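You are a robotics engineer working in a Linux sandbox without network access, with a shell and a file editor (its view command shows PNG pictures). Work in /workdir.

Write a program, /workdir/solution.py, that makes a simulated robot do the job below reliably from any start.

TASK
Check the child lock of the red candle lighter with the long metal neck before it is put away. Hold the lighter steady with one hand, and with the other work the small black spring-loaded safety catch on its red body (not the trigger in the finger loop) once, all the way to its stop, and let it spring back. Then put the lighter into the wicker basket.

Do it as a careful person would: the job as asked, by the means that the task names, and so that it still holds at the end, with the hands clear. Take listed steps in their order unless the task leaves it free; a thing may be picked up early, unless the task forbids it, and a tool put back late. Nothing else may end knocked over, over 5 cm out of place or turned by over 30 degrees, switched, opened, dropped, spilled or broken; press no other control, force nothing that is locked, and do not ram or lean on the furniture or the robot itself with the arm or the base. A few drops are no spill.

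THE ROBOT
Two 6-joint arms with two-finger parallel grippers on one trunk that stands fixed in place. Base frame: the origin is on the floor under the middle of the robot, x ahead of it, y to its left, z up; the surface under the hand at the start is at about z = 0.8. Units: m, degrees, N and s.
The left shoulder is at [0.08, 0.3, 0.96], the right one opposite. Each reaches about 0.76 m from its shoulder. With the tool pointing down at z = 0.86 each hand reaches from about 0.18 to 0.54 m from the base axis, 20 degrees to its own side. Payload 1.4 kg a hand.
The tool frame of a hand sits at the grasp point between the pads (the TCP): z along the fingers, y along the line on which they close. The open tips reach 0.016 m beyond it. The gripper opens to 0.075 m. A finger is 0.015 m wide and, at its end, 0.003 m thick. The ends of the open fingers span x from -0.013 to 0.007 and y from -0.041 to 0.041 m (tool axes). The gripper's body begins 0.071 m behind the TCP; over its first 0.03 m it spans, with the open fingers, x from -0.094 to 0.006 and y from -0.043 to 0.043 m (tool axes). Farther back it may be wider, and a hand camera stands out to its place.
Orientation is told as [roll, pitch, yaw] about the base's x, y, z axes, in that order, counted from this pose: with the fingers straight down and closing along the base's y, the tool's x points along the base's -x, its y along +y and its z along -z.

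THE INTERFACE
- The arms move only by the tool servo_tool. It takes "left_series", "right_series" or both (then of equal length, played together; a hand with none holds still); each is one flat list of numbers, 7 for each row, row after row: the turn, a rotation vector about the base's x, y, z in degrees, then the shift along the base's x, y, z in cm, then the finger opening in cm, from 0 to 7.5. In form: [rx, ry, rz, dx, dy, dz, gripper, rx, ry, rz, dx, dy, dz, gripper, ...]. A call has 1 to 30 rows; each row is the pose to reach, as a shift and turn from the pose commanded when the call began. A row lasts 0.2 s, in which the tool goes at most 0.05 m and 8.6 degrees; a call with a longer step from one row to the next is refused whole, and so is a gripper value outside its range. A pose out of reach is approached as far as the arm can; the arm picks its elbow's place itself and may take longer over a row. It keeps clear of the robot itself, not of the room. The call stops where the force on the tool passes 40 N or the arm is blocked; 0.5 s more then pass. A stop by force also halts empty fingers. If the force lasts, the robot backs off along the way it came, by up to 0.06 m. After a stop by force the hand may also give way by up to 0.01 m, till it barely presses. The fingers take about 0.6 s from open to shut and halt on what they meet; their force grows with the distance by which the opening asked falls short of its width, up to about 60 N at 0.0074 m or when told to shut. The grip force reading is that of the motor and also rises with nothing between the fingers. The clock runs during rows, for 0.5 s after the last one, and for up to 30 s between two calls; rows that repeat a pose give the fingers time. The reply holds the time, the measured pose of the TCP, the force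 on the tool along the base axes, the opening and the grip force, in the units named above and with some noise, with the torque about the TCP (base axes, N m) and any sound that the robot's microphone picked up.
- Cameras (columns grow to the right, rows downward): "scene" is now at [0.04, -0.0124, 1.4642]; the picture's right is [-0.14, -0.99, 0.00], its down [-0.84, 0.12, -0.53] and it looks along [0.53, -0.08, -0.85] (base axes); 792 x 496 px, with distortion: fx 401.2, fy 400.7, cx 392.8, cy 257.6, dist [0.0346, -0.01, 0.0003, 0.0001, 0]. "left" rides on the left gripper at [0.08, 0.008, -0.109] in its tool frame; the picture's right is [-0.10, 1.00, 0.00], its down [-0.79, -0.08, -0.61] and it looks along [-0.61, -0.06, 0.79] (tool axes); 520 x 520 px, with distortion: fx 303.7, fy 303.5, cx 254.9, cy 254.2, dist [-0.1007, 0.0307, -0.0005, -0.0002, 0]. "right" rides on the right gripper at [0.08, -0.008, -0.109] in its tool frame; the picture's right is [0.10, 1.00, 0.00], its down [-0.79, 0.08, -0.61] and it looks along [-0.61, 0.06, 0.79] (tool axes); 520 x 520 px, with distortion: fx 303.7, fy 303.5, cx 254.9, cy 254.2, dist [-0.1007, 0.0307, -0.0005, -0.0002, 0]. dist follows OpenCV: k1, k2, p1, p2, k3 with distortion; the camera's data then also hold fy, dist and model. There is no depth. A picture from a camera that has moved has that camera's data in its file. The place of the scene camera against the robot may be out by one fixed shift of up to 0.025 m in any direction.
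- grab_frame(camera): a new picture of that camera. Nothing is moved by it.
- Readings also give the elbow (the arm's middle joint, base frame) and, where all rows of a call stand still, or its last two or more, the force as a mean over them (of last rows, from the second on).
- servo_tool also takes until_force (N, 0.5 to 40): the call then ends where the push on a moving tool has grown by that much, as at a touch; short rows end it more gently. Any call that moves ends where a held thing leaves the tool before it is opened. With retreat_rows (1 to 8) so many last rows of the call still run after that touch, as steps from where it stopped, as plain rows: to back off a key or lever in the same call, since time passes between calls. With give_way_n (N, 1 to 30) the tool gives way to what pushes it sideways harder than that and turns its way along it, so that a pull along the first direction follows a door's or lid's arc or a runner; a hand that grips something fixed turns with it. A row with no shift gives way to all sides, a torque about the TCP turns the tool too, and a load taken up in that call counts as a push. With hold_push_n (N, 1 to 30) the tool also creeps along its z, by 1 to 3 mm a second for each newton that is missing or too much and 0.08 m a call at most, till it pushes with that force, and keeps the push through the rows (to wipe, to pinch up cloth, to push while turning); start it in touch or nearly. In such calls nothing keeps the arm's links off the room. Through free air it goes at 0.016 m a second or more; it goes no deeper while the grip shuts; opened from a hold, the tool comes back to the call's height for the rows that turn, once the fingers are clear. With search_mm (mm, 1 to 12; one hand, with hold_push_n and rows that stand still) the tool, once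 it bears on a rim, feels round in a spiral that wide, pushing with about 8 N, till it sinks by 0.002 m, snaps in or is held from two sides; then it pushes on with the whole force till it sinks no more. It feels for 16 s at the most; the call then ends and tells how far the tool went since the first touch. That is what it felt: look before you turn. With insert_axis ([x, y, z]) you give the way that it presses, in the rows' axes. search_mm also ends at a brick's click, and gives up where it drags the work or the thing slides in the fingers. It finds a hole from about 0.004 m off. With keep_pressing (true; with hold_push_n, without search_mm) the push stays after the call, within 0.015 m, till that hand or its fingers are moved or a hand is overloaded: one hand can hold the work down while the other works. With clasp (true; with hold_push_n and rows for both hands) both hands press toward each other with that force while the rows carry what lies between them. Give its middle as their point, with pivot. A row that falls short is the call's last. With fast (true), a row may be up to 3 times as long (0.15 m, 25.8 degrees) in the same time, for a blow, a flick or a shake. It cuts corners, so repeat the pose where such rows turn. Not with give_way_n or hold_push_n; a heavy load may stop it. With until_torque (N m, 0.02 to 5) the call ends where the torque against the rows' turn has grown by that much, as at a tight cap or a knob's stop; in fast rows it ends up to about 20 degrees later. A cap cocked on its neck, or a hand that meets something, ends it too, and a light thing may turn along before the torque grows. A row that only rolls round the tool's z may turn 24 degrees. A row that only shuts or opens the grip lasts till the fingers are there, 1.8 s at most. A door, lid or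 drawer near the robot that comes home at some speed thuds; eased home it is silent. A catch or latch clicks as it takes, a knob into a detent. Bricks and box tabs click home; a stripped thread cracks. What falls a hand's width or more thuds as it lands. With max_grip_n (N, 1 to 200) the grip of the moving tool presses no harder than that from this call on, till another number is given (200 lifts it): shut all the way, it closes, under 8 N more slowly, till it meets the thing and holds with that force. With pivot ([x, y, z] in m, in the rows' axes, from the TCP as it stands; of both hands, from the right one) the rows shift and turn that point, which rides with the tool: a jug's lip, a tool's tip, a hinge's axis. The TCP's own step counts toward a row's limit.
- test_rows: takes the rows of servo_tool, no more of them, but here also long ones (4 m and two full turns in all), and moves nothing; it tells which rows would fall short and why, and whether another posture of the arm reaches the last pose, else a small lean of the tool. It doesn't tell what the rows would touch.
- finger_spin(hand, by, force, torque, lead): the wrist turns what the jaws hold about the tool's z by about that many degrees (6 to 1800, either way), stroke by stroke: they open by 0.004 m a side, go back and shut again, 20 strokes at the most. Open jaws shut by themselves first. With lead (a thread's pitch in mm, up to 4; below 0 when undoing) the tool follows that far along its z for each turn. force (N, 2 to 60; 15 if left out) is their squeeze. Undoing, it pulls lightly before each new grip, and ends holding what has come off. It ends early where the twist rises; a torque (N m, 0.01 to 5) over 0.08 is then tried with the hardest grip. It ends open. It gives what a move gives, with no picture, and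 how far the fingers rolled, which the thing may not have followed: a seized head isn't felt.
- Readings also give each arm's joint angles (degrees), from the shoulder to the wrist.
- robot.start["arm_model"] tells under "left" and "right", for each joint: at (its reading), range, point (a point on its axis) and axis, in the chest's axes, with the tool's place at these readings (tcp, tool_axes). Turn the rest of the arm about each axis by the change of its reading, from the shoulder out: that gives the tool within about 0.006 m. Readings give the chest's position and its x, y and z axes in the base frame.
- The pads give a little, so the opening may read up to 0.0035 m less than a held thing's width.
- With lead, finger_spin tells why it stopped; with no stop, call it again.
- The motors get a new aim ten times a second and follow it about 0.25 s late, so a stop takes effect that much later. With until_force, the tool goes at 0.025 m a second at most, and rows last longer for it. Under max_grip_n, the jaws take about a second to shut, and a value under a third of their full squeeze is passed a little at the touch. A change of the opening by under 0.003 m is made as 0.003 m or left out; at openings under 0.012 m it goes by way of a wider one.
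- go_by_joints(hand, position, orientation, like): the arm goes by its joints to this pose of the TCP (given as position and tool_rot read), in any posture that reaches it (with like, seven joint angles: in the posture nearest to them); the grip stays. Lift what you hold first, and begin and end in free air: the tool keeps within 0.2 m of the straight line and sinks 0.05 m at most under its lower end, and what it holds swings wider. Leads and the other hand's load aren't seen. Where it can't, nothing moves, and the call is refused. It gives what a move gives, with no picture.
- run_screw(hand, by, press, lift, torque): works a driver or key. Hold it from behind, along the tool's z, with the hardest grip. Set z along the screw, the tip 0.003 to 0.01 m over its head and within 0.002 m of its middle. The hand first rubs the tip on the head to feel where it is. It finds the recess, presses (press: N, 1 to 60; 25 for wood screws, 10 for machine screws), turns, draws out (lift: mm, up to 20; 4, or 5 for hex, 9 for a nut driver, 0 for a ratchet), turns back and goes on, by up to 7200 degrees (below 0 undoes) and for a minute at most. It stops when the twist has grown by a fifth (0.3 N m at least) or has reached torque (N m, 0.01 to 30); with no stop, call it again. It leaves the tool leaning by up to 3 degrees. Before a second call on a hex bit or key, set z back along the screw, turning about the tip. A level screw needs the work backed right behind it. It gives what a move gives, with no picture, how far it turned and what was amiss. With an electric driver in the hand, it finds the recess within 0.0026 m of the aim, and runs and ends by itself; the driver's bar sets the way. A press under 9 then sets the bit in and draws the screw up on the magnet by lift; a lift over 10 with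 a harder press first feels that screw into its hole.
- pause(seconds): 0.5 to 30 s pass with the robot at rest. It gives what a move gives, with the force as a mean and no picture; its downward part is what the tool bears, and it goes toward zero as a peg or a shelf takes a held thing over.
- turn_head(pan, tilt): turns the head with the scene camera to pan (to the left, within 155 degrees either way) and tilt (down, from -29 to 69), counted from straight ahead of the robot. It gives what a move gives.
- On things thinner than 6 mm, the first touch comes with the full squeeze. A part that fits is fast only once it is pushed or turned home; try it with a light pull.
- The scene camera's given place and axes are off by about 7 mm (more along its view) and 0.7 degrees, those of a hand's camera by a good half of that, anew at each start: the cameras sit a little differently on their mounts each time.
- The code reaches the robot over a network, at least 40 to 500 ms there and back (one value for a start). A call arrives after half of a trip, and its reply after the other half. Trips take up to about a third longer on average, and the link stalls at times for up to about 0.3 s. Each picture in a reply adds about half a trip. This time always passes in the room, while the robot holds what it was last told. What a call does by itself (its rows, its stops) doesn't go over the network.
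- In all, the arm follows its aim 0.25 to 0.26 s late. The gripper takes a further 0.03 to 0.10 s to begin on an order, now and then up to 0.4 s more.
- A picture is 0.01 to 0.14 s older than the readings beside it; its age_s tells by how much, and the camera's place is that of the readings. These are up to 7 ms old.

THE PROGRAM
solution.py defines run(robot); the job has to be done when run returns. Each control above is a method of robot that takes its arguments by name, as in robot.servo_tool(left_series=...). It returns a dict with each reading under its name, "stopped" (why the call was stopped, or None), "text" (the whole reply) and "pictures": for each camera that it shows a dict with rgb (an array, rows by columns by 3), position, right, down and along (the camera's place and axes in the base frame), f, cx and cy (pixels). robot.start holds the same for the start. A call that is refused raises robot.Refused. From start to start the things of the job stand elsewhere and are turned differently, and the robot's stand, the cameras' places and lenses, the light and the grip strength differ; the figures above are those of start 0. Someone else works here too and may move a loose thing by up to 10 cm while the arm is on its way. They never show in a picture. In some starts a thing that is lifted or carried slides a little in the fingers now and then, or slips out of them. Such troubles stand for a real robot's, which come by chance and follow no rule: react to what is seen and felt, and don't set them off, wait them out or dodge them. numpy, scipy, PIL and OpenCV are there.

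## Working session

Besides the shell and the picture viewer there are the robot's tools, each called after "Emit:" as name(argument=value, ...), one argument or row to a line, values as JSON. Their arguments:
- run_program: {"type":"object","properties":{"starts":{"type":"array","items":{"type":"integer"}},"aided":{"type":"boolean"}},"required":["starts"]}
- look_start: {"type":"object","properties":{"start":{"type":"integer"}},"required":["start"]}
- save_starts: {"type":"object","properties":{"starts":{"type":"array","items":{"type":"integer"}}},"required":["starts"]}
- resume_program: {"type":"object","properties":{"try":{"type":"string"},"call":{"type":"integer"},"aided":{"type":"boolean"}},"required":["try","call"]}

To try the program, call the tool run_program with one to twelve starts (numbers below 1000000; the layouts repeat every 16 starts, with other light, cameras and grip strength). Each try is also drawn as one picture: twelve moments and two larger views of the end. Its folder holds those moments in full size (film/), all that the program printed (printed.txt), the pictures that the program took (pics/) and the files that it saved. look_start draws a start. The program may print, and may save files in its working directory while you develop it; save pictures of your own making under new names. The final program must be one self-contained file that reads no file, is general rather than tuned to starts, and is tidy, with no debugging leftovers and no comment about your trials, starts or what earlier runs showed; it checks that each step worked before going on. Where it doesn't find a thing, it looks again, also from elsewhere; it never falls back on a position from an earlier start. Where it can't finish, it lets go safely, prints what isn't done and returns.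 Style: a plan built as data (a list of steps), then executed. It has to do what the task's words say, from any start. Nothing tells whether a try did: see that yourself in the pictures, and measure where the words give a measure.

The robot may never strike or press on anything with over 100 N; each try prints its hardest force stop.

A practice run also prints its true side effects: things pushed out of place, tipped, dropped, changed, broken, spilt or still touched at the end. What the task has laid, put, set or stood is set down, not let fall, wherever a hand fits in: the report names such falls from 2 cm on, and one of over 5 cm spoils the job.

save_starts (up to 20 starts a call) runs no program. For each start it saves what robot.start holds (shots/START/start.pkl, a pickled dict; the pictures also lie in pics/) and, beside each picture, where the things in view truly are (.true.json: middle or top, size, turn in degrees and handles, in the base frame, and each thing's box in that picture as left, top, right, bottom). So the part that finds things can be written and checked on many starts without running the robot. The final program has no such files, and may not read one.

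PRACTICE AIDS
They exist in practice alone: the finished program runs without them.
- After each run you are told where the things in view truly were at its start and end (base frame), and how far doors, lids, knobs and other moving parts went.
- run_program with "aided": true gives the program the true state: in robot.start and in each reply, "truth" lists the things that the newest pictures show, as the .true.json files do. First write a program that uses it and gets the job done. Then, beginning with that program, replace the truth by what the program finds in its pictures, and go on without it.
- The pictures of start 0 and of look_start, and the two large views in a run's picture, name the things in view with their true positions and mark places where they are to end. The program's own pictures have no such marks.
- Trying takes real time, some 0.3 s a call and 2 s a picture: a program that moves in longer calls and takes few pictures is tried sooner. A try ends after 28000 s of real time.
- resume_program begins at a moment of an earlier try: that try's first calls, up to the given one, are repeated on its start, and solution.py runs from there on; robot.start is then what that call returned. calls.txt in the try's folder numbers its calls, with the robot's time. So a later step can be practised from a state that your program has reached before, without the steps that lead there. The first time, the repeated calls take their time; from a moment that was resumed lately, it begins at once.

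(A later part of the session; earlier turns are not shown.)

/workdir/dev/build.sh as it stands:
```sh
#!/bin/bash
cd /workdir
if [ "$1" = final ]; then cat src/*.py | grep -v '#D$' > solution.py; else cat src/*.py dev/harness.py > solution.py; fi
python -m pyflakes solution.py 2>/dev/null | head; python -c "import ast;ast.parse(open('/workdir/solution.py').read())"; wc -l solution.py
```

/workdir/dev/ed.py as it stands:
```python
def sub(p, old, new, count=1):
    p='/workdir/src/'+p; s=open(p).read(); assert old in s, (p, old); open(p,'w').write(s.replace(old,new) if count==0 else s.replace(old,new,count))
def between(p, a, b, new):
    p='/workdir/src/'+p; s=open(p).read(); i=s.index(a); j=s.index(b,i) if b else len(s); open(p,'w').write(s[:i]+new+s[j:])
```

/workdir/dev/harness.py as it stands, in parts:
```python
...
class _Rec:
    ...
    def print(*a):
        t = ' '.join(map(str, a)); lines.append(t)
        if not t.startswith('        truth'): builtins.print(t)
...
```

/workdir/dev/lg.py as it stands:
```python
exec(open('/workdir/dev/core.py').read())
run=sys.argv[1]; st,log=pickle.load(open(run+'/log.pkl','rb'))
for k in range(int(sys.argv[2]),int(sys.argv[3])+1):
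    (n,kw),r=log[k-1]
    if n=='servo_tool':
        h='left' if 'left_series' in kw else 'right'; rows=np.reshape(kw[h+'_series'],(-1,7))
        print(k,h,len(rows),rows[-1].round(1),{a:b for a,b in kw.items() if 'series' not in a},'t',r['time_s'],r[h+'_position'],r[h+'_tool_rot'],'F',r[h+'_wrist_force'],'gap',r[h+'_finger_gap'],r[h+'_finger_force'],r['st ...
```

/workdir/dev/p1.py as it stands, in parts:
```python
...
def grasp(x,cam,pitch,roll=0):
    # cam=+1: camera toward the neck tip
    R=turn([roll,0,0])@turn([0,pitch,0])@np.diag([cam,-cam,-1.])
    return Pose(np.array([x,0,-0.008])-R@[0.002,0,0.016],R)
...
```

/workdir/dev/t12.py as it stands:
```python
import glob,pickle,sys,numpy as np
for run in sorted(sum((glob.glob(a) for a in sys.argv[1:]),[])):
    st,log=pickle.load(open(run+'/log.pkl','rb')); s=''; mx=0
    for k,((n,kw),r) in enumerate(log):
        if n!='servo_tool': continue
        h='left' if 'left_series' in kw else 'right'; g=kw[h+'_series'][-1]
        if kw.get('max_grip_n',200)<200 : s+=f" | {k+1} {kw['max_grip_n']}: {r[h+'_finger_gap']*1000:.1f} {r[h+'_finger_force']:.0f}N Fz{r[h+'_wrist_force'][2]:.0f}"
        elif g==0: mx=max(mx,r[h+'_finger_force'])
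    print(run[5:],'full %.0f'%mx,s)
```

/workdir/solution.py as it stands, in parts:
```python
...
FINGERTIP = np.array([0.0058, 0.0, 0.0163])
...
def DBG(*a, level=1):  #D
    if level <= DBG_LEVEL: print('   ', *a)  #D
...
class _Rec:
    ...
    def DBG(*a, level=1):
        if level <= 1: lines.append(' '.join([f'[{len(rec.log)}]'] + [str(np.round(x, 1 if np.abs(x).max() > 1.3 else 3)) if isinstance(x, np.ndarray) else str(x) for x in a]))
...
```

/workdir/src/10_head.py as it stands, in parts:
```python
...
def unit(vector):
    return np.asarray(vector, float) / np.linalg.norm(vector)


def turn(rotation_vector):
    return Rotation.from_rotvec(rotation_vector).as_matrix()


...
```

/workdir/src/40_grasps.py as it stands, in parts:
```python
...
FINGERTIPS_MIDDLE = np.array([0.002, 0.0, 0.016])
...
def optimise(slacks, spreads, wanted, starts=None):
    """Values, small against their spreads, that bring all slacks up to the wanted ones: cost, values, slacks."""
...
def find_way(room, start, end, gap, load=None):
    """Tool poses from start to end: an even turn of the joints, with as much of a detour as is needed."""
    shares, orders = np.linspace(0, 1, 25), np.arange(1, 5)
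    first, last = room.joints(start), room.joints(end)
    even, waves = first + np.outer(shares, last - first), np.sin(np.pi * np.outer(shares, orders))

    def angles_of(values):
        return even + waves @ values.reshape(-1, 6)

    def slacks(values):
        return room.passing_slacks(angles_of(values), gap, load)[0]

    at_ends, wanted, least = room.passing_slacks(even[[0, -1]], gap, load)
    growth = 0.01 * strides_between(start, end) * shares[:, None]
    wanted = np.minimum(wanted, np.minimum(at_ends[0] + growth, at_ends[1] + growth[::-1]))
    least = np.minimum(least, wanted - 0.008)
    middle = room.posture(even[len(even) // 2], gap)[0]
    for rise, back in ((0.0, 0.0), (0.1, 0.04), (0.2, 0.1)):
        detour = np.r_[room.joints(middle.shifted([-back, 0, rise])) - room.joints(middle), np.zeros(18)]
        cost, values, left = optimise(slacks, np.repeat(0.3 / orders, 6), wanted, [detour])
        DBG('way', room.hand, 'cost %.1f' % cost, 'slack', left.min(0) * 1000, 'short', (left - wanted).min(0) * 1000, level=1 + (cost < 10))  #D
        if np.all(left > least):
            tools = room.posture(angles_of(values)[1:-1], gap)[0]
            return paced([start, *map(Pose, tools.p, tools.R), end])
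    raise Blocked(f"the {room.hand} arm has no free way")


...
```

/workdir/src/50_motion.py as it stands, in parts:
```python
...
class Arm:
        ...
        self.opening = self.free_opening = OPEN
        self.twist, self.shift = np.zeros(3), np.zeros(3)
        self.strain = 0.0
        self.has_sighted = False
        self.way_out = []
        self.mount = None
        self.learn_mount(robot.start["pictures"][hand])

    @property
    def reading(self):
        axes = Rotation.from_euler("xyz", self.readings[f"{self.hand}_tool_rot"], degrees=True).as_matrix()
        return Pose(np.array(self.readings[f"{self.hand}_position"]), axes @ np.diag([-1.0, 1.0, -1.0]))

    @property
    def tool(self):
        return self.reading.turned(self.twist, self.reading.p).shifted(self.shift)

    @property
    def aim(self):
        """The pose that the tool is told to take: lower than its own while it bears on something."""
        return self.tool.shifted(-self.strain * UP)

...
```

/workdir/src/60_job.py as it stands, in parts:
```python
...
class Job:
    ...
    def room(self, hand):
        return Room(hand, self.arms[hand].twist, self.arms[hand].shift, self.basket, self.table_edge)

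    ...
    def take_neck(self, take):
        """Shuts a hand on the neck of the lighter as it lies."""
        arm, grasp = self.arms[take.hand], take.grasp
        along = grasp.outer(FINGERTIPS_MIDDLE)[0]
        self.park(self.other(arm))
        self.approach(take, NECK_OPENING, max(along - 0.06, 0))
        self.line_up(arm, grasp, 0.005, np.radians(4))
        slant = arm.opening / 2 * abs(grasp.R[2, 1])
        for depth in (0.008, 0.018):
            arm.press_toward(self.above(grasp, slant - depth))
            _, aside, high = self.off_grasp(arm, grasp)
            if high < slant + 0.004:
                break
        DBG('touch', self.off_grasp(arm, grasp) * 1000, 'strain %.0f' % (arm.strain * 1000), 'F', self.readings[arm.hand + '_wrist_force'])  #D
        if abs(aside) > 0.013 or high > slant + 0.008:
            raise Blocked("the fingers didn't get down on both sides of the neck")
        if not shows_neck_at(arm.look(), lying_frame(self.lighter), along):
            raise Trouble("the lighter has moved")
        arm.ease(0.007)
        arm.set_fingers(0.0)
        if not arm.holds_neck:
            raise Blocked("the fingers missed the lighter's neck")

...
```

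Emit:
run_program(
  starts=[239,255,226,227,229,231,233,224],
)

```text
start 239: the program ran to its end; ended at 132 s after 69 calls; force stops 0; side effects: none; picture: runs/028_start239/film.png
truly, at the start (base frame, m): candle lighter middle [0.245, -0.051, 0.81], turned 69.0 degrees; lighter safety button middle [0.216, -0.092, 0.823], slid to -0.0 (shut 0.0, open 0.012); wicker basket middle [0.54, -0.014, 0.865], turned -96.0 degrees; sponge middle [0.52, -0.37, 0.816]; candle snuffer middle [0.352, -0.45, 0.824], turned 0.0 degrees; stylus middle [0.543, 0.37, 0.805], turned 8.0 degrees; first table drawer middle [0.404, 0.367, 0.682], slid to 0.0 (shut 0.0, open 0.34); lighter trigger middle [0.236, -0.101, 0.81], slid to -0.0 (shut 0.0, open 0.008); drinking glass middle [0.5, -0.55, 0.855], turned 0.0 degrees; second table drawer middle [0.404, -0.105, 0.682], slid to 0.0 (shut 0.0, open 0.34); lid middle [0.53, 0.55, 0.848], turned -80.0 degrees; makeup brush middle [0.59, 0.465, 0.816], turned 4.0 degrees; clay mask jar middle [0.53, 0.55, 0.825], turned -80.0 degrees; screw-top bubble bath bottle middle [0.69, -0.32, 0.891], turned -90.0 degrees; lid middle [0.69, -0.32, 0.978], turned -90.0 degrees; third table drawer middle [0.404, -0.577, 0.682], slid to 0.0 (shut 0.0, open 0.34)
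truly, at the end (base frame, m): candle lighter middle [0.568, -0.021, 0.818], turned 86.0 degrees; lighter safety button middle [0.552, -0.069, 0.831], slid to -0.0 (shut 0.0, open 0.012); wicker basket middle [0.54, -0.014, 0.865], turned -96.0 degrees; candle snuffer middle [0.352, -0.45, 0.824], turned 0.0 degrees; sponge middle [0.52, -0.37, 0.816]; stylus middle [0.543, 0.37, 0.805], turned 8.0 degrees; first table drawer middle [0.404, 0.367, 0.682], slid to 0.0 (shut 0.0, open 0.34); drinking glass middle [0.5, -0.55, 0.855], turned 0.0 degrees; lid middle [0.53, 0.55, 0.848], turned -80.0 degrees; clay mask jar middle [0.53, 0.55, 0.825], turned -80.0 degrees; makeup brush middle [0.59, 0.465, 0.816], turned 4.0 degrees; second table drawer middle [0.404, -0.105, 0.682], slid to 0.0 (shut 0.0, open 0.34); lid middle [0.69, -0.32, 0.978], turned -90.0 degrees; third table drawer middle [0.404, -0.577, 0.682], slid to 0.0 (shut 0.0, open 0.34); screw-top bubble bath bottle middle [0.69, -0.32, 0.891], turned -90.0 degrees; lighter trigger middle [0.574, -0.072, 0.818], slid to -0.0 (shut 0.0, open 0.008)
truly, parts that move: lighter safety button slides from 0 (shut) to 12 (open) mm: -0 at the start, -0 to 12 on the way, -0 at the end; first table drawer slides from 0 (shut) to 340 (open) mm: 0 at the start, 0 to 0 on the way, 0 at the end; lighter trigger slides from 0 (shut) to 8 (open) mm: -0 at the start, -0 to -0 on the way, -0 at the end; second table drawer slides from 0 (shut) to 340 (open) mm: 0 at the start, 0 to 0 on the way, 0 at the end; third table drawer slides from 0 (shut) to 340 (open) mm: 0 at the start, 0 to 0 on the way, 0 at the end; towel warmer door turns from 0 (shut) to 110 (open) degrees: 0 at the start, 0 to 0 on the way, 0 at the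 end
Done.

start 255: the program ran to its end; ended at 131 s after 71 calls; force stops 0; side effects: none; picture: runs/028_start255/film.png
truly, at the start (base frame, m): candle lighter middle [0.245, -0.051, 0.81], turned 69.0 degrees; lighter safety button middle [0.216, -0.092, 0.823], slid to -0.0 (shut 0.0, open 0.012); wicker basket middle [0.54, -0.014, 0.865], turned -96.0 degrees; sponge middle [0.52, -0.37, 0.816]; candle snuffer middle [0.352, -0.45, 0.824], turned 0.0 degrees; stylus middle [0.543, 0.37, 0.805], turned 8.0 degrees; first table drawer middle [0.404, 0.367, 0.682], slid to 0.0 (shut 0.0, open 0.34); lighter trigger middle [0.236, -0.101, 0.81], slid to -0.0 (shut 0.0, open 0.008); drinking glass middle [0.5, -0.55, 0.855], turned 0.0 degrees; second table drawer middle [0.404, -0.105, 0.682], slid to 0.0 (shut 0.0, open 0.34); lid middle [0.53, 0.55, 0.848], turned -80.0 degrees; makeup brush middle [0.59, 0.465, 0.816], turned 4.0 degrees; clay mask jar middle [0.53, 0.55, 0.825], turned -80.0 degrees; screw-top bubble bath bottle middle [0.69, -0.32, 0.891], turned -90.0 degrees; lid middle [0.69, -0.32, 0.978], turned -90.0 degrees; third table drawer middle [0.404, -0.577, 0.682], slid to 0.0 (shut 0.0, open 0.34)
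truly, at the end (base frame, m): candle lighter middle [0.567, -0.024, 0.818], turned 89.0 degrees; lighter safety button middle [0.553, -0.073, 0.831], slid to -0.0 (shut 0.0, open 0.012); wicker basket middle [0.54, -0.014, 0.865], turned -96.0 degrees; candle snuffer middle [0.352, -0.45, 0.824], turned 0.0 degrees; sponge middle [0.52, -0.37, 0.816]; stylus middle [0.543, 0.37, 0.805], turned 8.0 degrees; first table drawer middle [0.404, 0.367, 0.682], slid to 0.0 (shut 0.0, open 0.34); drinking glass middle [0.5, -0.55, 0.855], turned 0.0 degrees; lid middle [0.53, 0.55, 0.848], turned -80.0 degrees; clay mask jar middle [0.53, 0.55, 0.825], turned -80.0 degrees; makeup brush middle [0.59, 0.465, 0.816], turned 4.0 degrees; second table drawer middle [0.404, -0.105, 0.682], slid to 0.0 (shut 0.0, open 0.34); lid middle [0.69, -0.32, 0.978], turned -90.0 degrees; third table drawer middle [0.404, -0.577, 0.682], slid to 0.0 (shut 0.0, open 0.34); screw-top bubble bath bottle middle [0.69, -0.32, 0.891], turned -90.0 degrees; lighter trigger middle [0.575, -0.075, 0.818], slid to -0.0 (shut 0.0, open 0.008)
truly, parts that move: lighter safety button slides from 0 (shut) to 12 (open) mm: -0 at the start, -0 to 12 on the way, -0 at the end; first table drawer slides from 0 (shut) to 340 (open) mm: 0 at the start, 0 to 0 on the way, 0 at the end; lighter trigger slides from 0 (shut) to 8 (open) mm: -0 at the start, -0 to -0 on the way, -0 at the end; second table drawer slides from 0 (shut) to 340 (open) mm: 0 at the start, 0 to 0 on the way, 0 at the end; third table drawer slides from 0 (shut) to 340 (open) mm: 0 at the start, 0 to 0 on the way, 0 at the end; towel warmer door turns from 0 (shut) to 110 (open) degrees: 0 at the start, 0 to 0 on the way, 0 at the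 end
Done.

start 226: the program ran to its end; ended at 128 s after 73 calls; force stops 0; side effects: none; picture: runs/028_start226/film.png
truly, at the start (base frame, m): candle lighter middle [0.363, -0.017, 0.81], turned 104.0 degrees; lighter safety button middle [0.361, -0.068, 0.823], slid to -0.0 (shut 0.0, open 0.012); wicker basket middle [0.57, -0.02, 0.865], turned 90.0 degrees; sponge middle [0.52, -0.37, 0.816]; candle snuffer middle [0.352, -0.45, 0.824], turned 0.0 degrees; stylus middle [0.543, 0.37, 0.805], turned 8.0 degrees; first table drawer middle [0.404, 0.367, 0.682], slid to 0.0 (shut 0.0, open 0.34); lighter trigger middle [0.383, -0.064, 0.81], slid to -0.0 (shut 0.0, open 0.008); drinking glass middle [0.5, -0.55, 0.855], turned 0.0 degrees; second table drawer middle [0.404, -0.105, 0.682], slid to 0.0 (shut 0.0, open 0.34); lid middle [0.53, 0.55, 0.848], turned -80.0 degrees; makeup brush middle [0.59, 0.465, 0.816], turned 4.0 degrees; clay mask jar middle [0.53, 0.55, 0.825], turned -80.0 degrees; screw-top bubble bath bottle middle [0.69, -0.32, 0.891], turned -90.0 degrees; lid middle [0.69, -0.32, 0.978], turned -90.0 degrees; third table drawer middle [0.404, -0.577, 0.682], slid to 0.0 (shut 0.0, open 0.34)
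truly, at the end (base frame, m): candle lighter middle [0.606, -0.026, 0.818], turned 95.0 degrees; lighter safety button middle [0.596, -0.076, 0.831], slid to -0.0 (shut 0.0, open 0.012); wicker basket middle [0.57, -0.02, 0.865], turned 90.0 degrees; candle snuffer middle [0.352, -0.45, 0.824], turned 0.0 degrees; sponge middle [0.52, -0.37, 0.816]; stylus middle [0.543, 0.37, 0.805], turned 8.0 degrees; first table drawer middle [0.404, 0.367, 0.682], slid to 0.0 (shut 0.0, open 0.34); drinking glass middle [0.5, -0.55, 0.855], turned 0.0 degrees; lid middle [0.53, 0.55, 0.848], turned -80.0 degrees; clay mask jar middle [0.53, 0.55, 0.825], turned -80.0 degrees; makeup brush middle [0.59, 0.465, 0.816], turned 4.0 degrees; second table drawer middle [0.404, -0.105, 0.682], slid to 0.0 (shut 0.0, open 0.34); third table drawer middle [0.404, -0.577, 0.682], slid to 0.0 (shut 0.0, open 0.34); lid middle [0.69, -0.32, 0.978], turned -90.0 degrees; screw-top bubble bath bottle middle [0.69, -0.32, 0.891], turned -90.0 degrees; lighter trigger middle [0.619, -0.075, 0.818], slid to -0.0 (shut 0.0, open 0.008)
truly, parts that move: lighter safety button slides from 0 (shut) to 12 (open) mm: -0 at the start, -0 to 12 on the way, -0 at the end; first table drawer slides from 0 (shut) to 340 (open) mm: 0 at the start, 0 to 0 on the way, 0 at the end; lighter trigger slides from 0 (shut) to 8 (open) mm: -0 at the start, -0 to -0 on the way, -0 at the end; second table drawer slides from 0 (shut) to 340 (open) mm: 0 at the start, 0 to 0 on the way, 0 at the end; third table drawer slides from 0 (shut) to 340 (open) mm: 0 at the start, 0 to 0 on the way, 0 at the end; towel warmer door turns from 0 (shut) to 110 (open) degrees: 0 at the start, 0 to 0 on the way, 0 at the end
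Trouble in 'make room for both hands': the lighter isn't where it was last seen
Done.

start 227: the program ran to its end; ended at 101 s after 63 calls; force stops 0; side effects: none; picture: runs/028_start227/film.png
truly, at the start (base frame, m): candle lighter middle [0.313, -0.056, 0.81], turned 94.0 degrees; lighter safety button middle [0.303, -0.106, 0.823], slid to -0.0 (shut 0.0, open 0.012); wicker basket middle [0.57, -0.07, 0.865], turned 90.0 degrees; stylus middle [0.543, 0.32, 0.805], turned 8.0 degrees; first table drawer middle [0.404, 0.317, 0.682], slid to 0.0 (shut 0.0, open 0.34); lighter trigger middle [0.325, -0.106, 0.81], slid to -0.0 (shut 0.0, open 0.008); candle snuffer middle [0.352, -0.5, 0.824], turned 0.0 degrees; lid middle [0.53, 0.5, 0.848], turned -80.0 degrees; clay mask jar middle [0.53, 0.5, 0.825], turned -80.0 degrees; sponge middle [0.52, -0.42, 0.816]; makeup brush middle [0.59, 0.415, 0.816], turned 4.0 degrees; second table drawer middle [0.404, -0.155, 0.682], slid to 0.0 (shut 0.0, open 0.34); drinking glass middle [0.5, -0.6, 0.855], turned 0.0 degrees; screw-top bubble bath bottle middle [0.69, -0.37, 0.891], turned -90.0 degrees; third table drawer middle [0.404, -0.627, 0.682], slid to 0.0 (shut 0.0, open 0.34); candle lid middle [0.75, 0.13, 0.806], turned 0.0 degrees
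truly, at the end (base frame, m): candle lighter middle [0.589, -0.067, 0.818], turned 93.0 degrees; lighter safety button middle [0.578, -0.117, 0.831], slid to -0.0 (shut 0.0, open 0.012); wicker basket middle [0.57, -0.07, 0.865], turned 90.0 degrees; candle snuffer middle [0.352, -0.5, 0.824], turned 0.0 degrees; sponge middle [0.52, -0.42, 0.816]; stylus middle [0.543, 0.32, 0.805], turned 8.0 degrees; first table drawer middle [0.404, 0.317, 0.682], slid to 0.0 (shut 0.0, open 0.34); second table drawer middle [0.404, -0.155, 0.682], slid to 0.0 (shut 0.0, open 0.34); makeup brush middle [0.59, 0.415, 0.816], turned 4.0 degrees; drinking glass middle [0.5, -0.6, 0.855], turned 0.0 degrees; lighter trigger middle [0.601, -0.117, 0.818], slid to -0.0 (shut 0.0, open 0.008); screw-top bubble bath bottle middle [0.69, -0.37, 0.891], turned -90.0 degrees; lid middle [0.69, -0.37, 0.978], turned -90.0 degrees; third table drawer middle [0.404, -0.627, 0.682], slid to 0.0 (shut 0.0, open 0.34)
truly, parts that move: lighter safety button slides from 0 (shut) to 12 (open) mm: -0 at the start, -0 to 12 on the way, -0 at the end; first table drawer slides from 0 (shut) to 340 (open) mm: 0 at the start, 0 to 0 on the way, 0 at the end; lighter trigger slides from 0 (shut) to 8 (open) mm: -0 at the start, -0 to -0 on the way, -0 at the end; second table drawer slides from 0 (shut) to 340 (open) mm: 0 at the start, 0 to 0 on the way, 0 at the end; third table drawer slides from 0 (shut) to 340 (open) mm: 0 at the start, 0 to 0 on the way, 0 at the end
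Trouble in 'hold the lighter steady': the lighter isn't where it was last seen
Done.

start 229: the program ran to its end; ended at 140 s after 74 calls; force stops 0; side effects: none; picture: runs/028_start229/film.png
truly, at the start (base frame, m): candle lighter middle [0.409, -0.017, 0.81], turned 91.0 degrees; lighter safety button middle [0.397, -0.066, 0.823], slid to -0.0 (shut 0.0, open 0.012); wicker basket middle [0.59, -0.006, 0.865], turned 92.0 degrees; candle snuffer middle [0.402, -0.45, 0.824], turned 0.0 degrees; sponge middle [0.57, -0.37, 0.816]; first table drawer middle [0.454, 0.367, 0.682], slid to 0.0 (shut 0.0, open 0.34); stylus middle [0.593, 0.37, 0.805], turned 8.0 degrees; lighter trigger middle [0.419, -0.067, 0.81], slid to -0.0 (shut 0.0, open 0.008); second table drawer middle [0.454, -0.105, 0.682], slid to 0.0 (shut 0.0, open 0.34); drinking glass middle [0.55, -0.55, 0.855], turned 0.0 degrees; lid middle [0.58, 0.55, 0.848], turned -80.0 degrees; clay mask jar middle [0.58, 0.55, 0.825], turned -80.0 degrees; makeup brush middle [0.64, 0.465, 0.816], turned 4.0 degrees; screw-top bubble bath bottle middle [0.74, -0.32, 0.891], turned -90.0 degrees; third table drawer middle [0.454, -0.577, 0.682], slid to 0.0 (shut 0.0, open 0.34); lid middle [0.74, -0.32, 0.978], turned -90.0 degrees
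truly, at the end (base frame, m): candle lighter middle [0.631, -0.008, 0.818], turned 94.0 degrees; lighter safety button middle [0.621, -0.058, 0.831], slid to -0.0 (shut 0.0, open 0.012); wicker basket middle [0.59, -0.006, 0.865], turned 91.0 degrees; candle snuffer middle [0.402, -0.45, 0.824], turned 0.0 degrees; sponge middle [0.57, -0.37, 0.816]; first table drawer middle [0.454, 0.367, 0.682], slid to 0.0 (shut 0.0, open 0.34); stylus middle [0.593, 0.37, 0.805], turned 8.0 degrees; drinking glass middle [0.55, -0.55, 0.855], turned 0.0 degrees; second table drawer middle [0.454, -0.105, 0.682], slid to 0.0 (shut 0.0, open 0.34); third table drawer middle [0.454, -0.577, 0.682], slid to 0.0 (shut 0.0, open 0.34); makeup brush middle [0.64, 0.465, 0.816], turned 4.0 degrees; lid middle [0.74, -0.32, 0.978], turned -90.0 degrees; screw-top bubble bath bottle middle [0.74, -0.32, 0.891], turned -90.0 degrees; lighter trigger middle [0.643, -0.058, 0.818], slid to -0.0 (shut 0.0, open 0.008)
truly, parts that move: lighter safety button slides from 0 (shut) to 12 (open) mm: -0 at the start, -0 to 12 on the way, -0 at the end; first table drawer slides from 0 (shut) to 340 (open) mm: 0 at the start, 0 to 0 on the way, 0 at the end; lighter trigger slides from 0 (shut) to 8 (open) mm: -0 at the start, -0 to -0 on the way, -0 at the end; second table drawer slides from 0 (shut) to 340 (open) mm: 0 at the start, 0 to 0 on the way, 0 at the end; third table drawer slides from 0 (shut) to 340 (open) mm: 0 at the start, 0 to 0 on the way, 0 at the end
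Trouble in 'make room for both hands': the lighter isn't where it was last seen
Done.

start 231: the program ran to its end; ended at 93 s after 61 calls; force stops 0; side effects: none; picture: runs/028_start231/film.png
truly, at the start (base frame, m): candle lighter middle [0.311, 0.109, 0.81], turned -68.0 degrees; lighter safety button middle [0.305, 0.16, 0.823], slid to -0.0 (shut 0.0, open 0.012); wicker basket middle [0.62, -0.02, 0.865], turned 90.0 degrees; candle snuffer middle [0.402, -0.45, 0.824], turned 0.0 degrees; sponge middle [0.57, -0.37, 0.816]; lighter trigger middle [0.283, 0.153, 0.81], slid to -0.0 (shut 0.0, open 0.008); first table drawer middle [0.454, 0.367, 0.682], slid to 0.0 (shut 0.0, open 0.34); stylus middle [0.593, 0.37, 0.805], turned 8.0 degrees; second table drawer middle [0.454, -0.105, 0.682], slid to 0.0 (shut 0.0, open 0.34); drinking glass middle [0.55, -0.55, 0.855], turned 0.0 degrees; lid middle [0.58, 0.55, 0.848], turned -80.0 degrees; clay mask jar middle [0.58, 0.55, 0.825], turned -80.0 degrees; makeup brush middle [0.64, 0.465, 0.816], turned 4.0 degrees; screw-top bubble bath bottle middle [0.74, -0.32, 0.891], turned -90.0 degrees; third table drawer middle [0.454, -0.577, 0.682], slid to 0.0 (shut 0.0, open 0.34); lid middle [0.74, -0.32, 0.978], turned -90.0 degrees
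truly, at the end (base frame, m): candle lighter middle [0.608, -0.008, 0.818], turned -90.0 degrees; lighter safety button middle [0.622, 0.041, 0.831], slid to -0.0 (shut 0.0, open 0.012); wicker basket middle [0.62, -0.02, 0.865], turned 90.0 degrees; candle snuffer middle [0.402, -0.45, 0.824], turned 0.0 degrees; sponge middle [0.57, -0.37, 0.816]; first table drawer middle [0.454, 0.367, 0.682], slid to 0.0 (shut 0.0, open 0.34); stylus middle [0.593, 0.37, 0.805], turned 8.0 degrees; drinking glass middle [0.55, -0.55, 0.855], turned 0.0 degrees; lid middle [0.58, 0.55, 0.848], turned -80.0 degrees; clay mask jar middle [0.58, 0.55, 0.825], turned -80.0 degrees; second table drawer middle [0.454, -0.105, 0.682], slid to 0.0 (shut 0.0, open 0.34); third table drawer middle [0.454, -0.577, 0.682], slid to 0.0 (shut 0.0, open 0.34); makeup brush middle [0.64, 0.465, 0.816], turned 4.0 degrees; lid middle [0.74, -0.32, 0.978], turned -90.0 degrees; lighter trigger middle [0.6, 0.042, 0.818], slid to -0.0 (shut 0.0, open 0.008); screw-top bubble bath bottle middle [0.74, -0.32, 0.891], turned -90.0 degrees
truly, parts that move: lighter safety button slides from 0 (shut) to 12 (open) mm: -0 at the start, -0 to 12 on the way, -0 at the end; lighter trigger slides from 0 (shut) to 8 (open) mm: -0 at the start, -0 to -0 on the way, -0 at the end; first table drawer slides from 0 (shut) to 340 (open) mm: 0 at the start, 0 to 0 on the way, 0 at the end; second table drawer slides from 0 (shut) to 340 (open) mm: 0 at the start, 0 to 0 on the way, 0 at the end; third table drawer slides from 0 (shut) to 340 (open) mm: 0 at the start, 0 to 0 on the way, 0 at the end
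Trouble in 'hold the lighter steady': the lighter isn't where it was last seen
Done.

start 233: the program ran to its end; ended at 107 s after 69 calls; force stops 0; side effects: none; picture: runs/028_start233/film.png
truly, at the start (base frame, m): candle lighter middle [0.329, 0.087, 0.81], turned -98.0 degrees; lighter safety button middle [0.349, 0.134, 0.823], slid to -0.0 (shut 0.0, open 0.012); wicker basket middle [0.575, -0.038, 0.865], turned -88.0 degrees; candle snuffer middle [0.402, -0.45, 0.824], turned 0.0 degrees; lighter trigger middle [0.328, 0.138, 0.81], slid to -0.0 (shut 0.0, open 0.008); sponge middle [0.57, -0.37, 0.816]; first table drawer middle [0.454, 0.367, 0.682], slid to 0.0 (shut 0.0, open 0.34); stylus middle [0.593, 0.37, 0.805], turned 8.0 degrees; second table drawer middle [0.454, -0.105, 0.682], slid to 0.0 (shut 0.0, open 0.34); drinking glass middle [0.55, -0.55, 0.855], turned 0.0 degrees; lid middle [0.58, 0.55, 0.848], turned -80.0 degrees; clay mask jar middle [0.58, 0.55, 0.825], turned -80.0 degrees; makeup brush middle [0.64, 0.465, 0.816], turned 4.0 degrees; screw-top bubble bath bottle middle [0.74, -0.32, 0.891], turned -90.0 degrees; third table drawer middle [0.454, -0.577, 0.682], slid to 0.0 (shut 0.0, open 0.34); lid middle [0.74, -0.32, 0.978], turned -90.0 degrees
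truly, at the end (base frame, m): candle lighter middle [0.58, -0.043, 0.818], turned -89.0 degrees; lighter safety button middle [0.592, 0.006, 0.831], slid to -0.0 (shut 0.0, open 0.012); wicker basket middle [0.575, -0.038, 0.865], turned -88.0 degrees; candle snuffer middle [0.402, -0.45, 0.824], turned 0.0 degrees; sponge middle [0.57, -0.37, 0.816]; first table drawer middle [0.454, 0.367, 0.682], slid to 0.0 (shut 0.0, open 0.34); stylus middle [0.593, 0.37, 0.805], turned 8.0 degrees; drinking glass middle [0.55, -0.55, 0.855], turned 0.0 degrees; second table drawer middle [0.454, -0.105, 0.682], slid to 0.0 (shut 0.0, open 0.34); third table drawer middle [0.454, -0.577, 0.682], slid to 0.0 (shut 0.0, open 0.34); makeup brush middle [0.64, 0.465, 0.816], turned 4.0 degrees; lid middle [0.74, -0.32, 0.978], turned -90.0 degrees; screw-top bubble bath bottle middle [0.74, -0.32, 0.891], turned -90.0 degrees; lighter trigger middle [0.57, 0.007, 0.818], slid to -0.0 (shut 0.0, open 0.008)
truly, parts that move: lighter safety button slides from 0 (shut) to 12 (open) mm: -0 at the start, -0 to 12 on the way, -0 at the end; lighter trigger slides from 0 (shut) to 8 (open) mm: -0 at the start, -0 to -0 on the way, -0 at the end; first table drawer slides from 0 (shut) to 340 (open) mm: 0 at the start, 0 to 0 on the way, 0 at the end; second table drawer slides from 0 (shut) to 340 (open) mm: 0 at the start, 0 to 0 on the way, 0 at the end; third table drawer slides from 0 (shut) to 340 (open) mm: 0 at the start, 0 to 0 on the way, 0 at the end
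Done.

start 224: the program ran to its end; ended at 117 s after 73 calls; force stops 0; side effects: none; picture: runs/028_start224/film.png
truly, at the start (base frame, m): candle lighter middle [0.341, 0.056, 0.81], turned 101.0 degrees; lighter safety button middle [0.337, 0.006, 0.823], slid to -0.0 (shut 0.0, open 0.012); wicker basket middle [0.67, 0.03, 0.865], turned 90.0 degrees; candle snuffer middle [0.452, -0.4, 0.824], turned 0.0 degrees; sponge middle [0.62, -0.32, 0.816]; first table drawer middle [0.504, 0.417, 0.682], slid to 0.0 (shut 0.0, open 0.34); drinking glass middle [0.6, -0.5, 0.855], turned 0.0 degrees; stylus middle [0.643, 0.42, 0.805], turned 8.0 degrees; lighter trigger middle [0.36, 0.009, 0.81], slid to -0.0 (shut 0.0, open 0.008); third table drawer middle [0.504, -0.527, 0.682], slid to 0.0 (shut 0.0, open 0.34); second table drawer middle [0.504, -0.055, 0.682], slid to 0.0 (shut 0.0, open 0.34); lid middle [0.63, 0.6, 0.848], turned -80.0 degrees; clay mask jar middle [0.63, 0.6, 0.825], turned -80.0 degrees; screw-top bubble bath bottle middle [0.79, -0.27, 0.891], turned -90.0 degrees; makeup brush middle [0.69, 0.515, 0.816], turned 4.0 degrees; lid middle [0.79, -0.27, 0.978], turned -90.0 degrees
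truly, at the end (base frame, m): candle lighter middle [0.671, 0.024, 0.818], turned -88.0 degrees; lighter safety button middle [0.682, 0.073, 0.831], slid to -0.0 (shut 0.0, open 0.012); wicker basket middle [0.67, 0.03, 0.865], turned 90.0 degrees; candle snuffer middle [0.452, -0.4, 0.824], turned 0.0 degrees; sponge middle [0.62, -0.32, 0.816]; first table drawer middle [0.504, 0.417, 0.682], slid to 0.0 (shut 0.0, open 0.34); drinking glass middle [0.6, -0.5, 0.855], turned 0.0 degrees; stylus middle [0.643, 0.42, 0.805], turned 8.0 degrees; third table drawer middle [0.504, -0.527, 0.682], slid to 0.0 (shut 0.0, open 0.34); second table drawer middle [0.504, -0.055, 0.682], slid to 0.0 (shut 0.0, open 0.34); lighter trigger middle [0.66, 0.074, 0.818], slid to -0.0 (shut 0.0, open 0.008); makeup brush middle [0.69, 0.515, 0.816], turned 4.0 degrees
truly, parts that move: lighter safety button slides from 0 (shut) to 12 (open) mm: -0 at the start, -0 to 12 on the way, -0 at the end; first table drawer slides from 0 (shut) to 340 (open) mm: 0 at the start, 0 to 0 on the way, 0 at the end; lighter trigger slides from 0 (shut) to 8 (open) mm: -0 at the start, -0 to -0 on the way, -0 at the end; third table drawer slides from 0 (shut) to 340 (open) mm: 0 at the start, 0 to 0 on the way, 0 at the end; second table drawer slides from 0 (shut) to 340 (open) mm: 0 at the start, 0 to 0 on the way, 0 at the end
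Done.
```

```bash
cd /workdir && mkdir -p dev/old6 && cp src/*.py dev/old6/ && python dev/t12.py 'runs/028_*'; grep -h "catch [0-9N-]" runs/028_*/dbg.txt | cut -c1-90 | paste - - | cut -c1-150; cat > dev/t13.py <<'E'
import glob,pickle,sys,re,numpy as np
for run in sorted(sum((glob.glob(a) for a in sys.argv[1:]),[])):
    st,log=pickle.load(open(run+'/log.pkl','rb')); s=[]; F=0
    for k,((n,kw),r) in enumerate(log):
        if n!='servo_tool': continue
        m=re.search(r'out of reach[^\n]*?\(row \d+: ([^)]*)\)',r['text'])
        if m: s.append(f'{k+1}:{m[1][:70]}')
        m=re.search(r'(sound|heard|thud)[^\n]*',r['text'])
        if m: s.append(f'{k+1}:{m[0][:50]}')
        F=max(F,*[np.linalg.norm(r[h+'_wrist_force']) for h in ('left','right')])
    print(run[5:],'Fmax %.0f'%F,s)
E
python dev/t13.py 'runs/024_*' 'runs/026_*' 'runs/028_*' | cut -c1-330; grep -n "survey\|room \[" runs/028_start229/dbg.txt | grep -v "with room"
```

```text
028_start224 full 61  | 38 28: 27.6 30N Fz2 | 39 38: 27.6 36N Fz0
028_start226 full 58  | 38 28: 27.7 23N Fz4 | 39 38: 27.7 34N Fz2
028_start227 full 53  | 29 28: 27.5 23N Fz2 | 30 38: 27.4 31N Fz2
028_start229 full 50  | 39 28: 31.0 21N Fz4 | 40 38: 27.4 40N Fz2 | 41 46: 27.4 50N Fz1
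028_start231 full 60  | 25 28: 27.6 28N Fz4 | 26 38: 27.6 36N Fz2
028_start233 full 57  | 33 28: 27.4 28N Fz3 | 34 38: 27.4 34N Fz3
028_start239 full 53  | 34 28: 31.1 23N Fz6 | 35 38: 27.5 32N Fz3 | 36 46: 27.5 43N Fz4
028_start255 full 54  | 37 28: 27.9 19N Fz4 | 38 38: 27.6 31N Fz3
[40] catch 12.6 q 0.97 gap 0.0276 grip 36.1 tip [-13.7  -0.9   7.9]	[42] catch 0.4 q 0.96 gap 0.0536 grip 0.1 tip [-22.5   0.7  10. ]
[40] catch 12.4 q 0.97 gap 0.0277 grip 34.2 tip [-13.3  -1.4   8.5]	[42] catch 0.4 q 0.96 gap 0.0536 grip 0.1 tip [-25.   -1.   10.1]
[31] catch 12.2 q 0.96 gap 0.0274 grip 31.3 tip [-13.4   0.    8.9]	[33] catch 0.2 q 0.94 gap 0.0544 grip 0.0 tip [-19.1   0.4   9.1]
[42] catch 12.6 q 0.97 gap 0.0274 grip 49.5 tip [-13.6  -1.4   8. ]	[44] catch 1.0 q 0.95 gap 0.0544 grip 0.0 tip [-23.   -0.9   9.1]
[27] catch 12.2 q 0.95 gap 0.0276 grip 35.7 tip [-13.3   1.8   9.5]	[29] catch 0.4 q 0.93 gap 0.0536 grip 0.1 tip [-19.5   1.5   9.6]
[35] catch 12.2 q 0.92 gap 0.0274 grip 34.1 tip [-13.6   4.1   9.1]	[37] catch 0.2 q 0.91 gap 0.0544 grip 0.0 tip [-19.3   3.    9.2]
[37] catch 13.0 q 0.93 gap 0.0275 grip 42.6 tip [-13.8  -2.5   8.3]	[39] catch 0.8 q 0.94 gap 0.0534 grip 0.0 tip [-25.3  -2.1   9.5]
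[39] catch 12.8 q 0.93 gap 0.0276 grip 31.4 tip [-13.3  -1.    7.9]	[41] catch 0.8 q 0.94 gap 0.0534 grip 0.0 tip [-24.9  -0.9   9.5]
024_start208 Fmax 25 ['40:heard: click']
024_start209 Fmax 16 ['40:heard: click']
024_start212 Fmax 10 ["28:the arm would meet the robot's body; short by 0.005 m and 0.0 degrees", "29:the arm would meet the robot's body; short by 0.005 m and 1.0 degrees", "37:the arm would meet the robot's body; short by 0.003 m and 0.0 degrees", "38:the arm would meet the robot's body; short by 0.005 m and 0.0 degrees", "46:
024_start216 Fmax 11 ['37:heard: click']
024_start218 Fmax 9 ['25:heard: click']
024_start219 Fmax 13 ['19:heard: click']
024_start220 Fmax 7 ['19:heard: click']
024_start221 Fmax 18 ['21:heard: click']
024_start222 Fmax 13 ['36:heard: click']
024_start223 Fmax 11 ['40:heard: click']
026_start228 Fmax 19 ['39:heard: click']
026_start230 Fmax 11 ['34:heard: click']
026_start232 Fmax 11 ['38:heard: click']
026_start239 Fmax 15 ['29:heard: click', '56:heard: click', '84:heard: click']
026_start244 Fmax 24 ['40:heard: click']
026_start260 Fmax 19 ['43:heard: click']
028_start224 Fmax 25 ['38:heard: click']
028_start226 Fmax 33 ['38:heard: click']
028_start227 Fmax 11 ['29:heard: click', "32:the arm can't take that pose from this posture; short by 0.0 m and 3.0"]
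028_start229 Fmax 14 ['39:heard: click']
028_start231 Fmax 10 ['25:heard: click']
028_start233 Fmax 8 ['33:heard: click']
028_start239 Fmax 14 ['34:heard: click']
028_start255 Fmax 13 ['37:heard: click']
2:[1] survey lighter [ 0.409 -0.046  0.81 ] 90.4 up 1 basket [ 0.604 -0.021  0.8  ] 91.3 edge 0.259
9:[6] survey lighter [0.425 0.023 0.81 ] 88.8 up 1 basket [ 0.603 -0.021  0.8  ] 91.2 edge 0.260
17:[9] room [ 46.5  25.9 225.3]
21:[21] survey lighter [0.351 0.022 0.81 ] 89.8 up 1 basket [ 0.603 -0.021  0.8  ] 91.3 edge 0.259
27:[23] room [ 44.3  78.9 384.2]
34:[31] room [10.7 31.1 38.4]
42:[50] survey lighter [0.352 0.022 0.81 ] 91.5 up 1 basket [ 0.603 -0.021  0.8  ] 91.3 edge 0.259
48:[52] room [ 45.   88.1 129.7]
```

```bash
cd /workdir && cat > dev/t14.py <<'E'
import glob,pickle,sys,re,numpy as np
for run in sorted(sum((glob.glob(a) for a in sys.argv[1:]),[])):
    st,log=pickle.load(open(run+'/log.pkl','rb')); steps=[(int(m[1]),m[2]) for m in re.finditer(r'\[(\d+)\] == (.*)',open(run+'/dbg.txt').read())]
    for k,((n,kw),r) in enumerate(log):
        if n!='servo_tool': continue
        h='left' if 'left_series' in kw else 'right'
        for g in ('left','right'):
            if np.linalg.norm(r[g+'_wrist_force'])>17 and g==h: print(run[5:],k+1,[s for i,s in steps if i<=k][-1],g,r[g+'_wrist_force'],r[g+'_position'],'rows',len(kw[h+'_series'])//7,np.round(kw[h+'_series'][-4:],1),np.round(r[g+'_joint angles']).astype(int))
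E
python dev/t14.py 'runs/024_*' 'runs/026_*' 'runs/028_*' | cut -c1-230;  python dev/lg.py runs/028_start227 28 36 | cut -c1-200
```

```text
024_start208 27 hold the lighter steady left [-6.2, 5.5, 23.1] [0.3553, 0.1469, 0.8139] rows 4 [ 0.  -0.2 -1.   4. ] [ 18  15   0 130  15  61 -51]
024_start221 8 hold the lighter steady right [-7.1, -4.9, 16.3] [0.3082, -0.1379, 0.8104] rows 7 [ 0.1  0.  -2.9  4. ] [ 25   8   0 140  10  66 -39]
026_start228 26 hold the lighter steady right [-5.6, -5.7, 16.9] [0.2804, -0.1769, 0.8205] rows 6 [ 0.3 -0.1 -2.4  4. ] [ 20  -8   0 157   2  67 -39]
026_start244 27 hold the lighter steady right [-9.2, -6.3, 21.6] [0.266, -0.1443, 0.8212] rows 6 [ 0.3 -0.1 -2.6  4. ] [ 31  -9   0 158  -3  74 -23]
026_start244 29 hold the lighter steady right [-7.6, -4.5, 17.6] [0.2659, -0.1441, 0.8216] rows 3 [0.  0.  0.2 4. ] [ 31  -9   0 158  -3  74 -23]
026_start260 30 hold the lighter steady right [-6.1, -4.7, 16.9] [0.269, -0.1571, 0.8215] rows 6 [ 0.1  0.1 -2.5  4. ] [ 26 -10   0 158  -1  71 -27]
028_start224 23 hold the lighter steady left [-7.6, 10.1, 21.1] [0.3182, 0.1241, 0.8139] rows 4 [-0.  -0.1 -1.   4. ] [ 25  11   0 137  12  60 -50]
028_start226 26 hold the lighter steady left [-6.3, 5.7, 20.1] [0.2955, 0.1882, 0.8117] rows 7 [ 0.2 -0.1 -2.9  4. ] [ 13   5   0 144  19  58 -64]
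028_start226 27 hold the lighter steady left [-4.5, 12.2, 29.8] [0.2945, 0.1886, 0.809] rows 4 [-0. -0. -1.  4.] [ 13   6   0 143  19  58 -63]
028_start226 29 hold the lighter steady left [-2.1, 8.0, 17.1] [0.2956, 0.1882, 0.8118] rows 4 [0.  0.  1.2 4. ] [ 14   5   0 143  19  59 -63]
028_start226 30 hold the lighter steady left [-3.5, 6.7, 17.7] [0.293, 0.1869, 0.8117] rows 3 [0. 0. 0. 0.] [ 14   5   0 143  20  59 -63]
28 right 3 [0.  0.  0.  0.  0.  0.  4.4] {'max_grip_n': 200} t 39.7 [0.3061, -0.081, 0.8359] [-5.0, -1.2, 5.4] F [-1.4, 0.3, 1.6] gap 0.044 0.1 
29 right 3 [0. 0. 0. 0. 0. 0. 2.] {'max_grip_n': 28} t 42.0 [0.3064, -0.0772, 0.8363] [-4.0, -1.2, 5.2] F [2.5, 2.4, 1.6] gap 0.0275 22.8 
30 right 3 [-2.  -0.2 -0.  -0.   0.1 -0.   2. ] {'max_grip_n': 38} t 43.2 [0.3049, -0.0765, 0.8362] [-4.6, -0.8, 5.5] F [-2.4, -3.5, 1.8] gap 0.0274 31.3 
32 right 3 [0.  0.  0.  0.  0.  0.  5.4] {'max_grip_n': 200} t 45.5 [0.3055, -0.0803, 0.8366] [-5.1, -0.6, 5.3] F [0.4, -0.4, 0.4] gap 0.0544 0.0 
34 right 3 [-0.5  0.2 -0.6  0.3 -2.7  6.6  5.4] {} t 47.2 [0.3068, -0.1093, 0.8939] [-5.3, -0.2, 4.8] F [-4.0, -2.3, -1.3] gap 0.0544 0.0 
35 right 9 [  8.3   0.4  -4.6   2.3 -22.1   3.6   5.4] {} t 50.0 [0.3331, -0.3301, 0.934] [3.3, -0.5, 0.2] F [6.4, -1.1, 0.8] gap 0.0544 0.0 
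36 left 3 [0. 0. 0. 0. 0. 0. 4.] {'max_grip_n': 200} t 51.7 [0.295, 0.027, 0.8317] [7.9, -39.6, -92.0] F [-1.8, 2.1, 3.5] gap 0.0404 0.0 
```

```bash
cd /workdir && python - <<'E'
exec(open('dev/ed.py').read())
sub('50_motion.py','''    @property
    def holds_neck(self):''','''    @property
    def bears_firmly(self):
        return self.readings[f"{self.hand}_wrist_force"][2] > 12

    @property
    def holds_neck(self):''')
sub('60_job.py','''        slant = arm.opening / 2 * abs(grasp.R[2, 1])
''','''        slant = np.abs(grasp.R[2, :2]) @ [FINGERTIP[0] - FINGERTIPS_MIDDLE[0], arm.opening / 2]
''')
sub('60_job.py','''            if high < slant + 0.004:
''','''            if high < slant + 0.004 or arm.bears_firmly:
''')
sub('60_job.py','''        if abs(aside) > 0.013 or high > slant + 0.008:''','''        if abs(aside) > 0.013 or high > slant + 0.007:''')
sub('40_grasps.py','''        cost, values, left = optimise(slacks, np.repeat(0.3 / orders, 6), wanted, [detour])
        DBG('way', room.hand, 'cost %.1f' % cost, 'slack', left.min(0) * 1000, 'short', (left - wanted).min(0) * 1000, level=1 + (cost < 10))  #D
''','''        _, values, left = optimise(slacks, np.repeat(0.3 / orders, 6), wanted, [detour])
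        DBG('way', room.hand, 'cost %.1f' % _, 'slack', left.min(0) * 1000, 'short', (left - wanted).min(0) * 1000, level=1 + (_ < 10))  #D
''')
E
grep -h "touch" runs/02[468]_*/dbg.txt | grep -v lean | sed 's/.*touch \[//; s/\]//' | awk '{print $3}' | sort -n | tr '\n' ' '; echo; dev/build.sh final; awk 'length>120{print FILENAME": "FNR": "length}' solution.py; python -m pyflakes solution.py; python -m pycodestyle --max-line-length=120 solution.py 2>&1 | head -20; grep -n "DBG\|#D" solution.py; python - <<'E'
import ast,re
s=open('/workdir/solution.py').read(); t=ast.parse(s)
names=set()
for n in ast.walk(t):
    if isinstance(n,(ast.FunctionDef,ast.ClassDef)): names.add(n.name)
for n in t.body:
    if isinstance(n,ast.Assign):
        for x in ast.walk(n.targets[0]):
            if isinstance(x,ast.Name): names.add(x.id)
print([n for n in names if len(re.findall(r'\b'+n+r'\b',s))<2])
for m in re.finditer(r'\n{4,}',s): print('blank',s[:m.start()].count('\n'))
E
```

```text
-1.6 -1.2 -1.102 -1.1 -1.086 -0.573 -0.5 -0.4 -0.331 -0.307 -0.3 -0.2 -0.088 -0. 0.1 0.123 0.15 0.2 0.3 0.4 0.452 0.491 0.491 0.5 0.5 0.6 0.706 0.929 1.1 1.2 1.2 1.278 1.3 1.3 1.4 1.6 1.6 1.6 1.6 1.7 1.7 1.8 1.8 1.8 1.8 1.8 2. 2.1 2.2 2.3 2.4 2.4 2.4 2.7 2.7 2.7 2.9 3. 3.1 3.3 3.3 3.5 3.7 3.7 3.8 3.8 3.9 4. 4. 5.1 7.6 9.7 10.1 10.9 13.7 14. 
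1513 solution.py
python3.13: No module named pycodestyle
['unit', '__matmul__', 'run']
python3.13: No module named pyflakes
```

```bash
cd /workdir && python - <<'E'
exec(open('dev/ed.py').read())
between('10_head.py','def unit(','def turn(','')
E
dev/build.sh final; cat > dev/lint.py <<'E'
import ast,re,builtins,symtable
s=open('/workdir/solution.py').read(); t=ast.parse(s)
top=set()
for n in t.body:
    if isinstance(n,(ast.Import,ast.ImportFrom)): top|={(a.asname or a.name).split('.')[0] for a in n.names}
    elif isinstance(n,(ast.FunctionDef,ast.ClassDef)): top.add(n.name)
    elif isinstance(n,ast.Assign): top|={x.id for x in ast.walk(n.targets[0]) if isinstance(x,ast.Name)}
loads={n.id for n in ast.walk(t) if isinstance(n,ast.Name) and isinstance(n.ctx,ast.Load)}
print('unused top',top-loads)
def walk(st):
    for sym in st.get_symbols():
        if sym.is_global() and sym.is_referenced() and sym.get_name() not in top and not hasattr(builtins,sym.get_name()): print('undefined',st.get_name(),sym.get_name())
    for c in st.get_children(): walk(c)
walk(symtable.symtable(s,'s','exec'))
for f in ast.walk(t):
    if isinstance(f,ast.FunctionDef):
        L={n.id for n in ast.walk(f) if isinstance(n,ast.Name) and isinstance(n.ctx,ast.Load)}
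        S={n.id for n in ast.walk(f) if isinstance(n,ast.Name) and isinstance(n.ctx,ast.Store)}|{a.arg for a in f.args.args}
        u=S-L-{'_','self','cls'}
        if u: print('unused local',f.name,u)
A={n.attr for n in ast.walk(t) if isinstance(n,ast.Attribute) and isinstance(n.ctx,ast.Load)}
print('unused attrs',{n.attr for n in ast.walk(t) if isinstance(n,ast.Attribute) and isinstance(n.ctx,ast.Store)}-A)
print('unused methods',{f.name for c in t.body if isinstance(c,ast.ClassDef) for f in c.body if isinstance(f,ast.FunctionDef) and not f.name.startswith('__')}-A)
for i,l in enumerate(s.split('\n'),1):
    if len(l)>120 or l!=l.rstrip(): print('line',i)
for m in re.finditer(r'\n{4,}',s): print('blank',s[:m.start()].count('\n'))
for m in re.finditer(r'[^\n]\n{1,2}(?=(def |class |@|# -----))',s):
    prev=s[:m.start()+1].split('\n')[-1]
    if not prev.startswith(('@','#')): print('spacing',s[:m.start()].count('\n')+1)
print(re.findall(r'#[^\n]*',s))
E
python dev/lint.py
```

```text
1509 solution.py
unused top {'run'}
undefined top start
undefined top x
undefined top y
undefined top yaw
undefined top along
undefined top roll
unused attrs set()
unused methods set()
['# Cross-sections of a finger: tool z, the least tool x, and the thickness.', "# The lighter's frame: origin where the neck leaves the body, x along the neck, z up, the loop at -y.", "# The ways in which it can lie, as its roll about the neck and the neck's height; the first has the catch on top.", "# Half length and half width of the basket's outside at the rim and at the foot.", '# ---------------------------------------------------------------- geometry', '# ---------------------------------------------------------------- vision', '# ---------------------------------------------------------------- the arms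 and the room they need', '# ---------------------------------------------------------------- grasps and ways', '# The steadying hand takes the neck near its tip and leans away, which leaves the other one room at the catch.', "# Points of the lighter that belong over the table: the body's end, its middle of weight and the neck's held part.", '# For each facing, rows of a pitch and the stretch of the neck that may be taken at it: nearer to the body the', "# fingers would meet it, and farther from it the camera wouldn't see it.", '# ---------------------------------------------------------------- moving', '# ---------------------------------------------------------------- the job', "# The fingers' gap from the back of the catch to the front of the body, with the catch at its stop.", '# ---- looking', '# ---- moving', '# ---- checking the child lock', '# ---- putting it away', '# ---- after trouble', '# ---------------------------------------------------------------- the plan']
```

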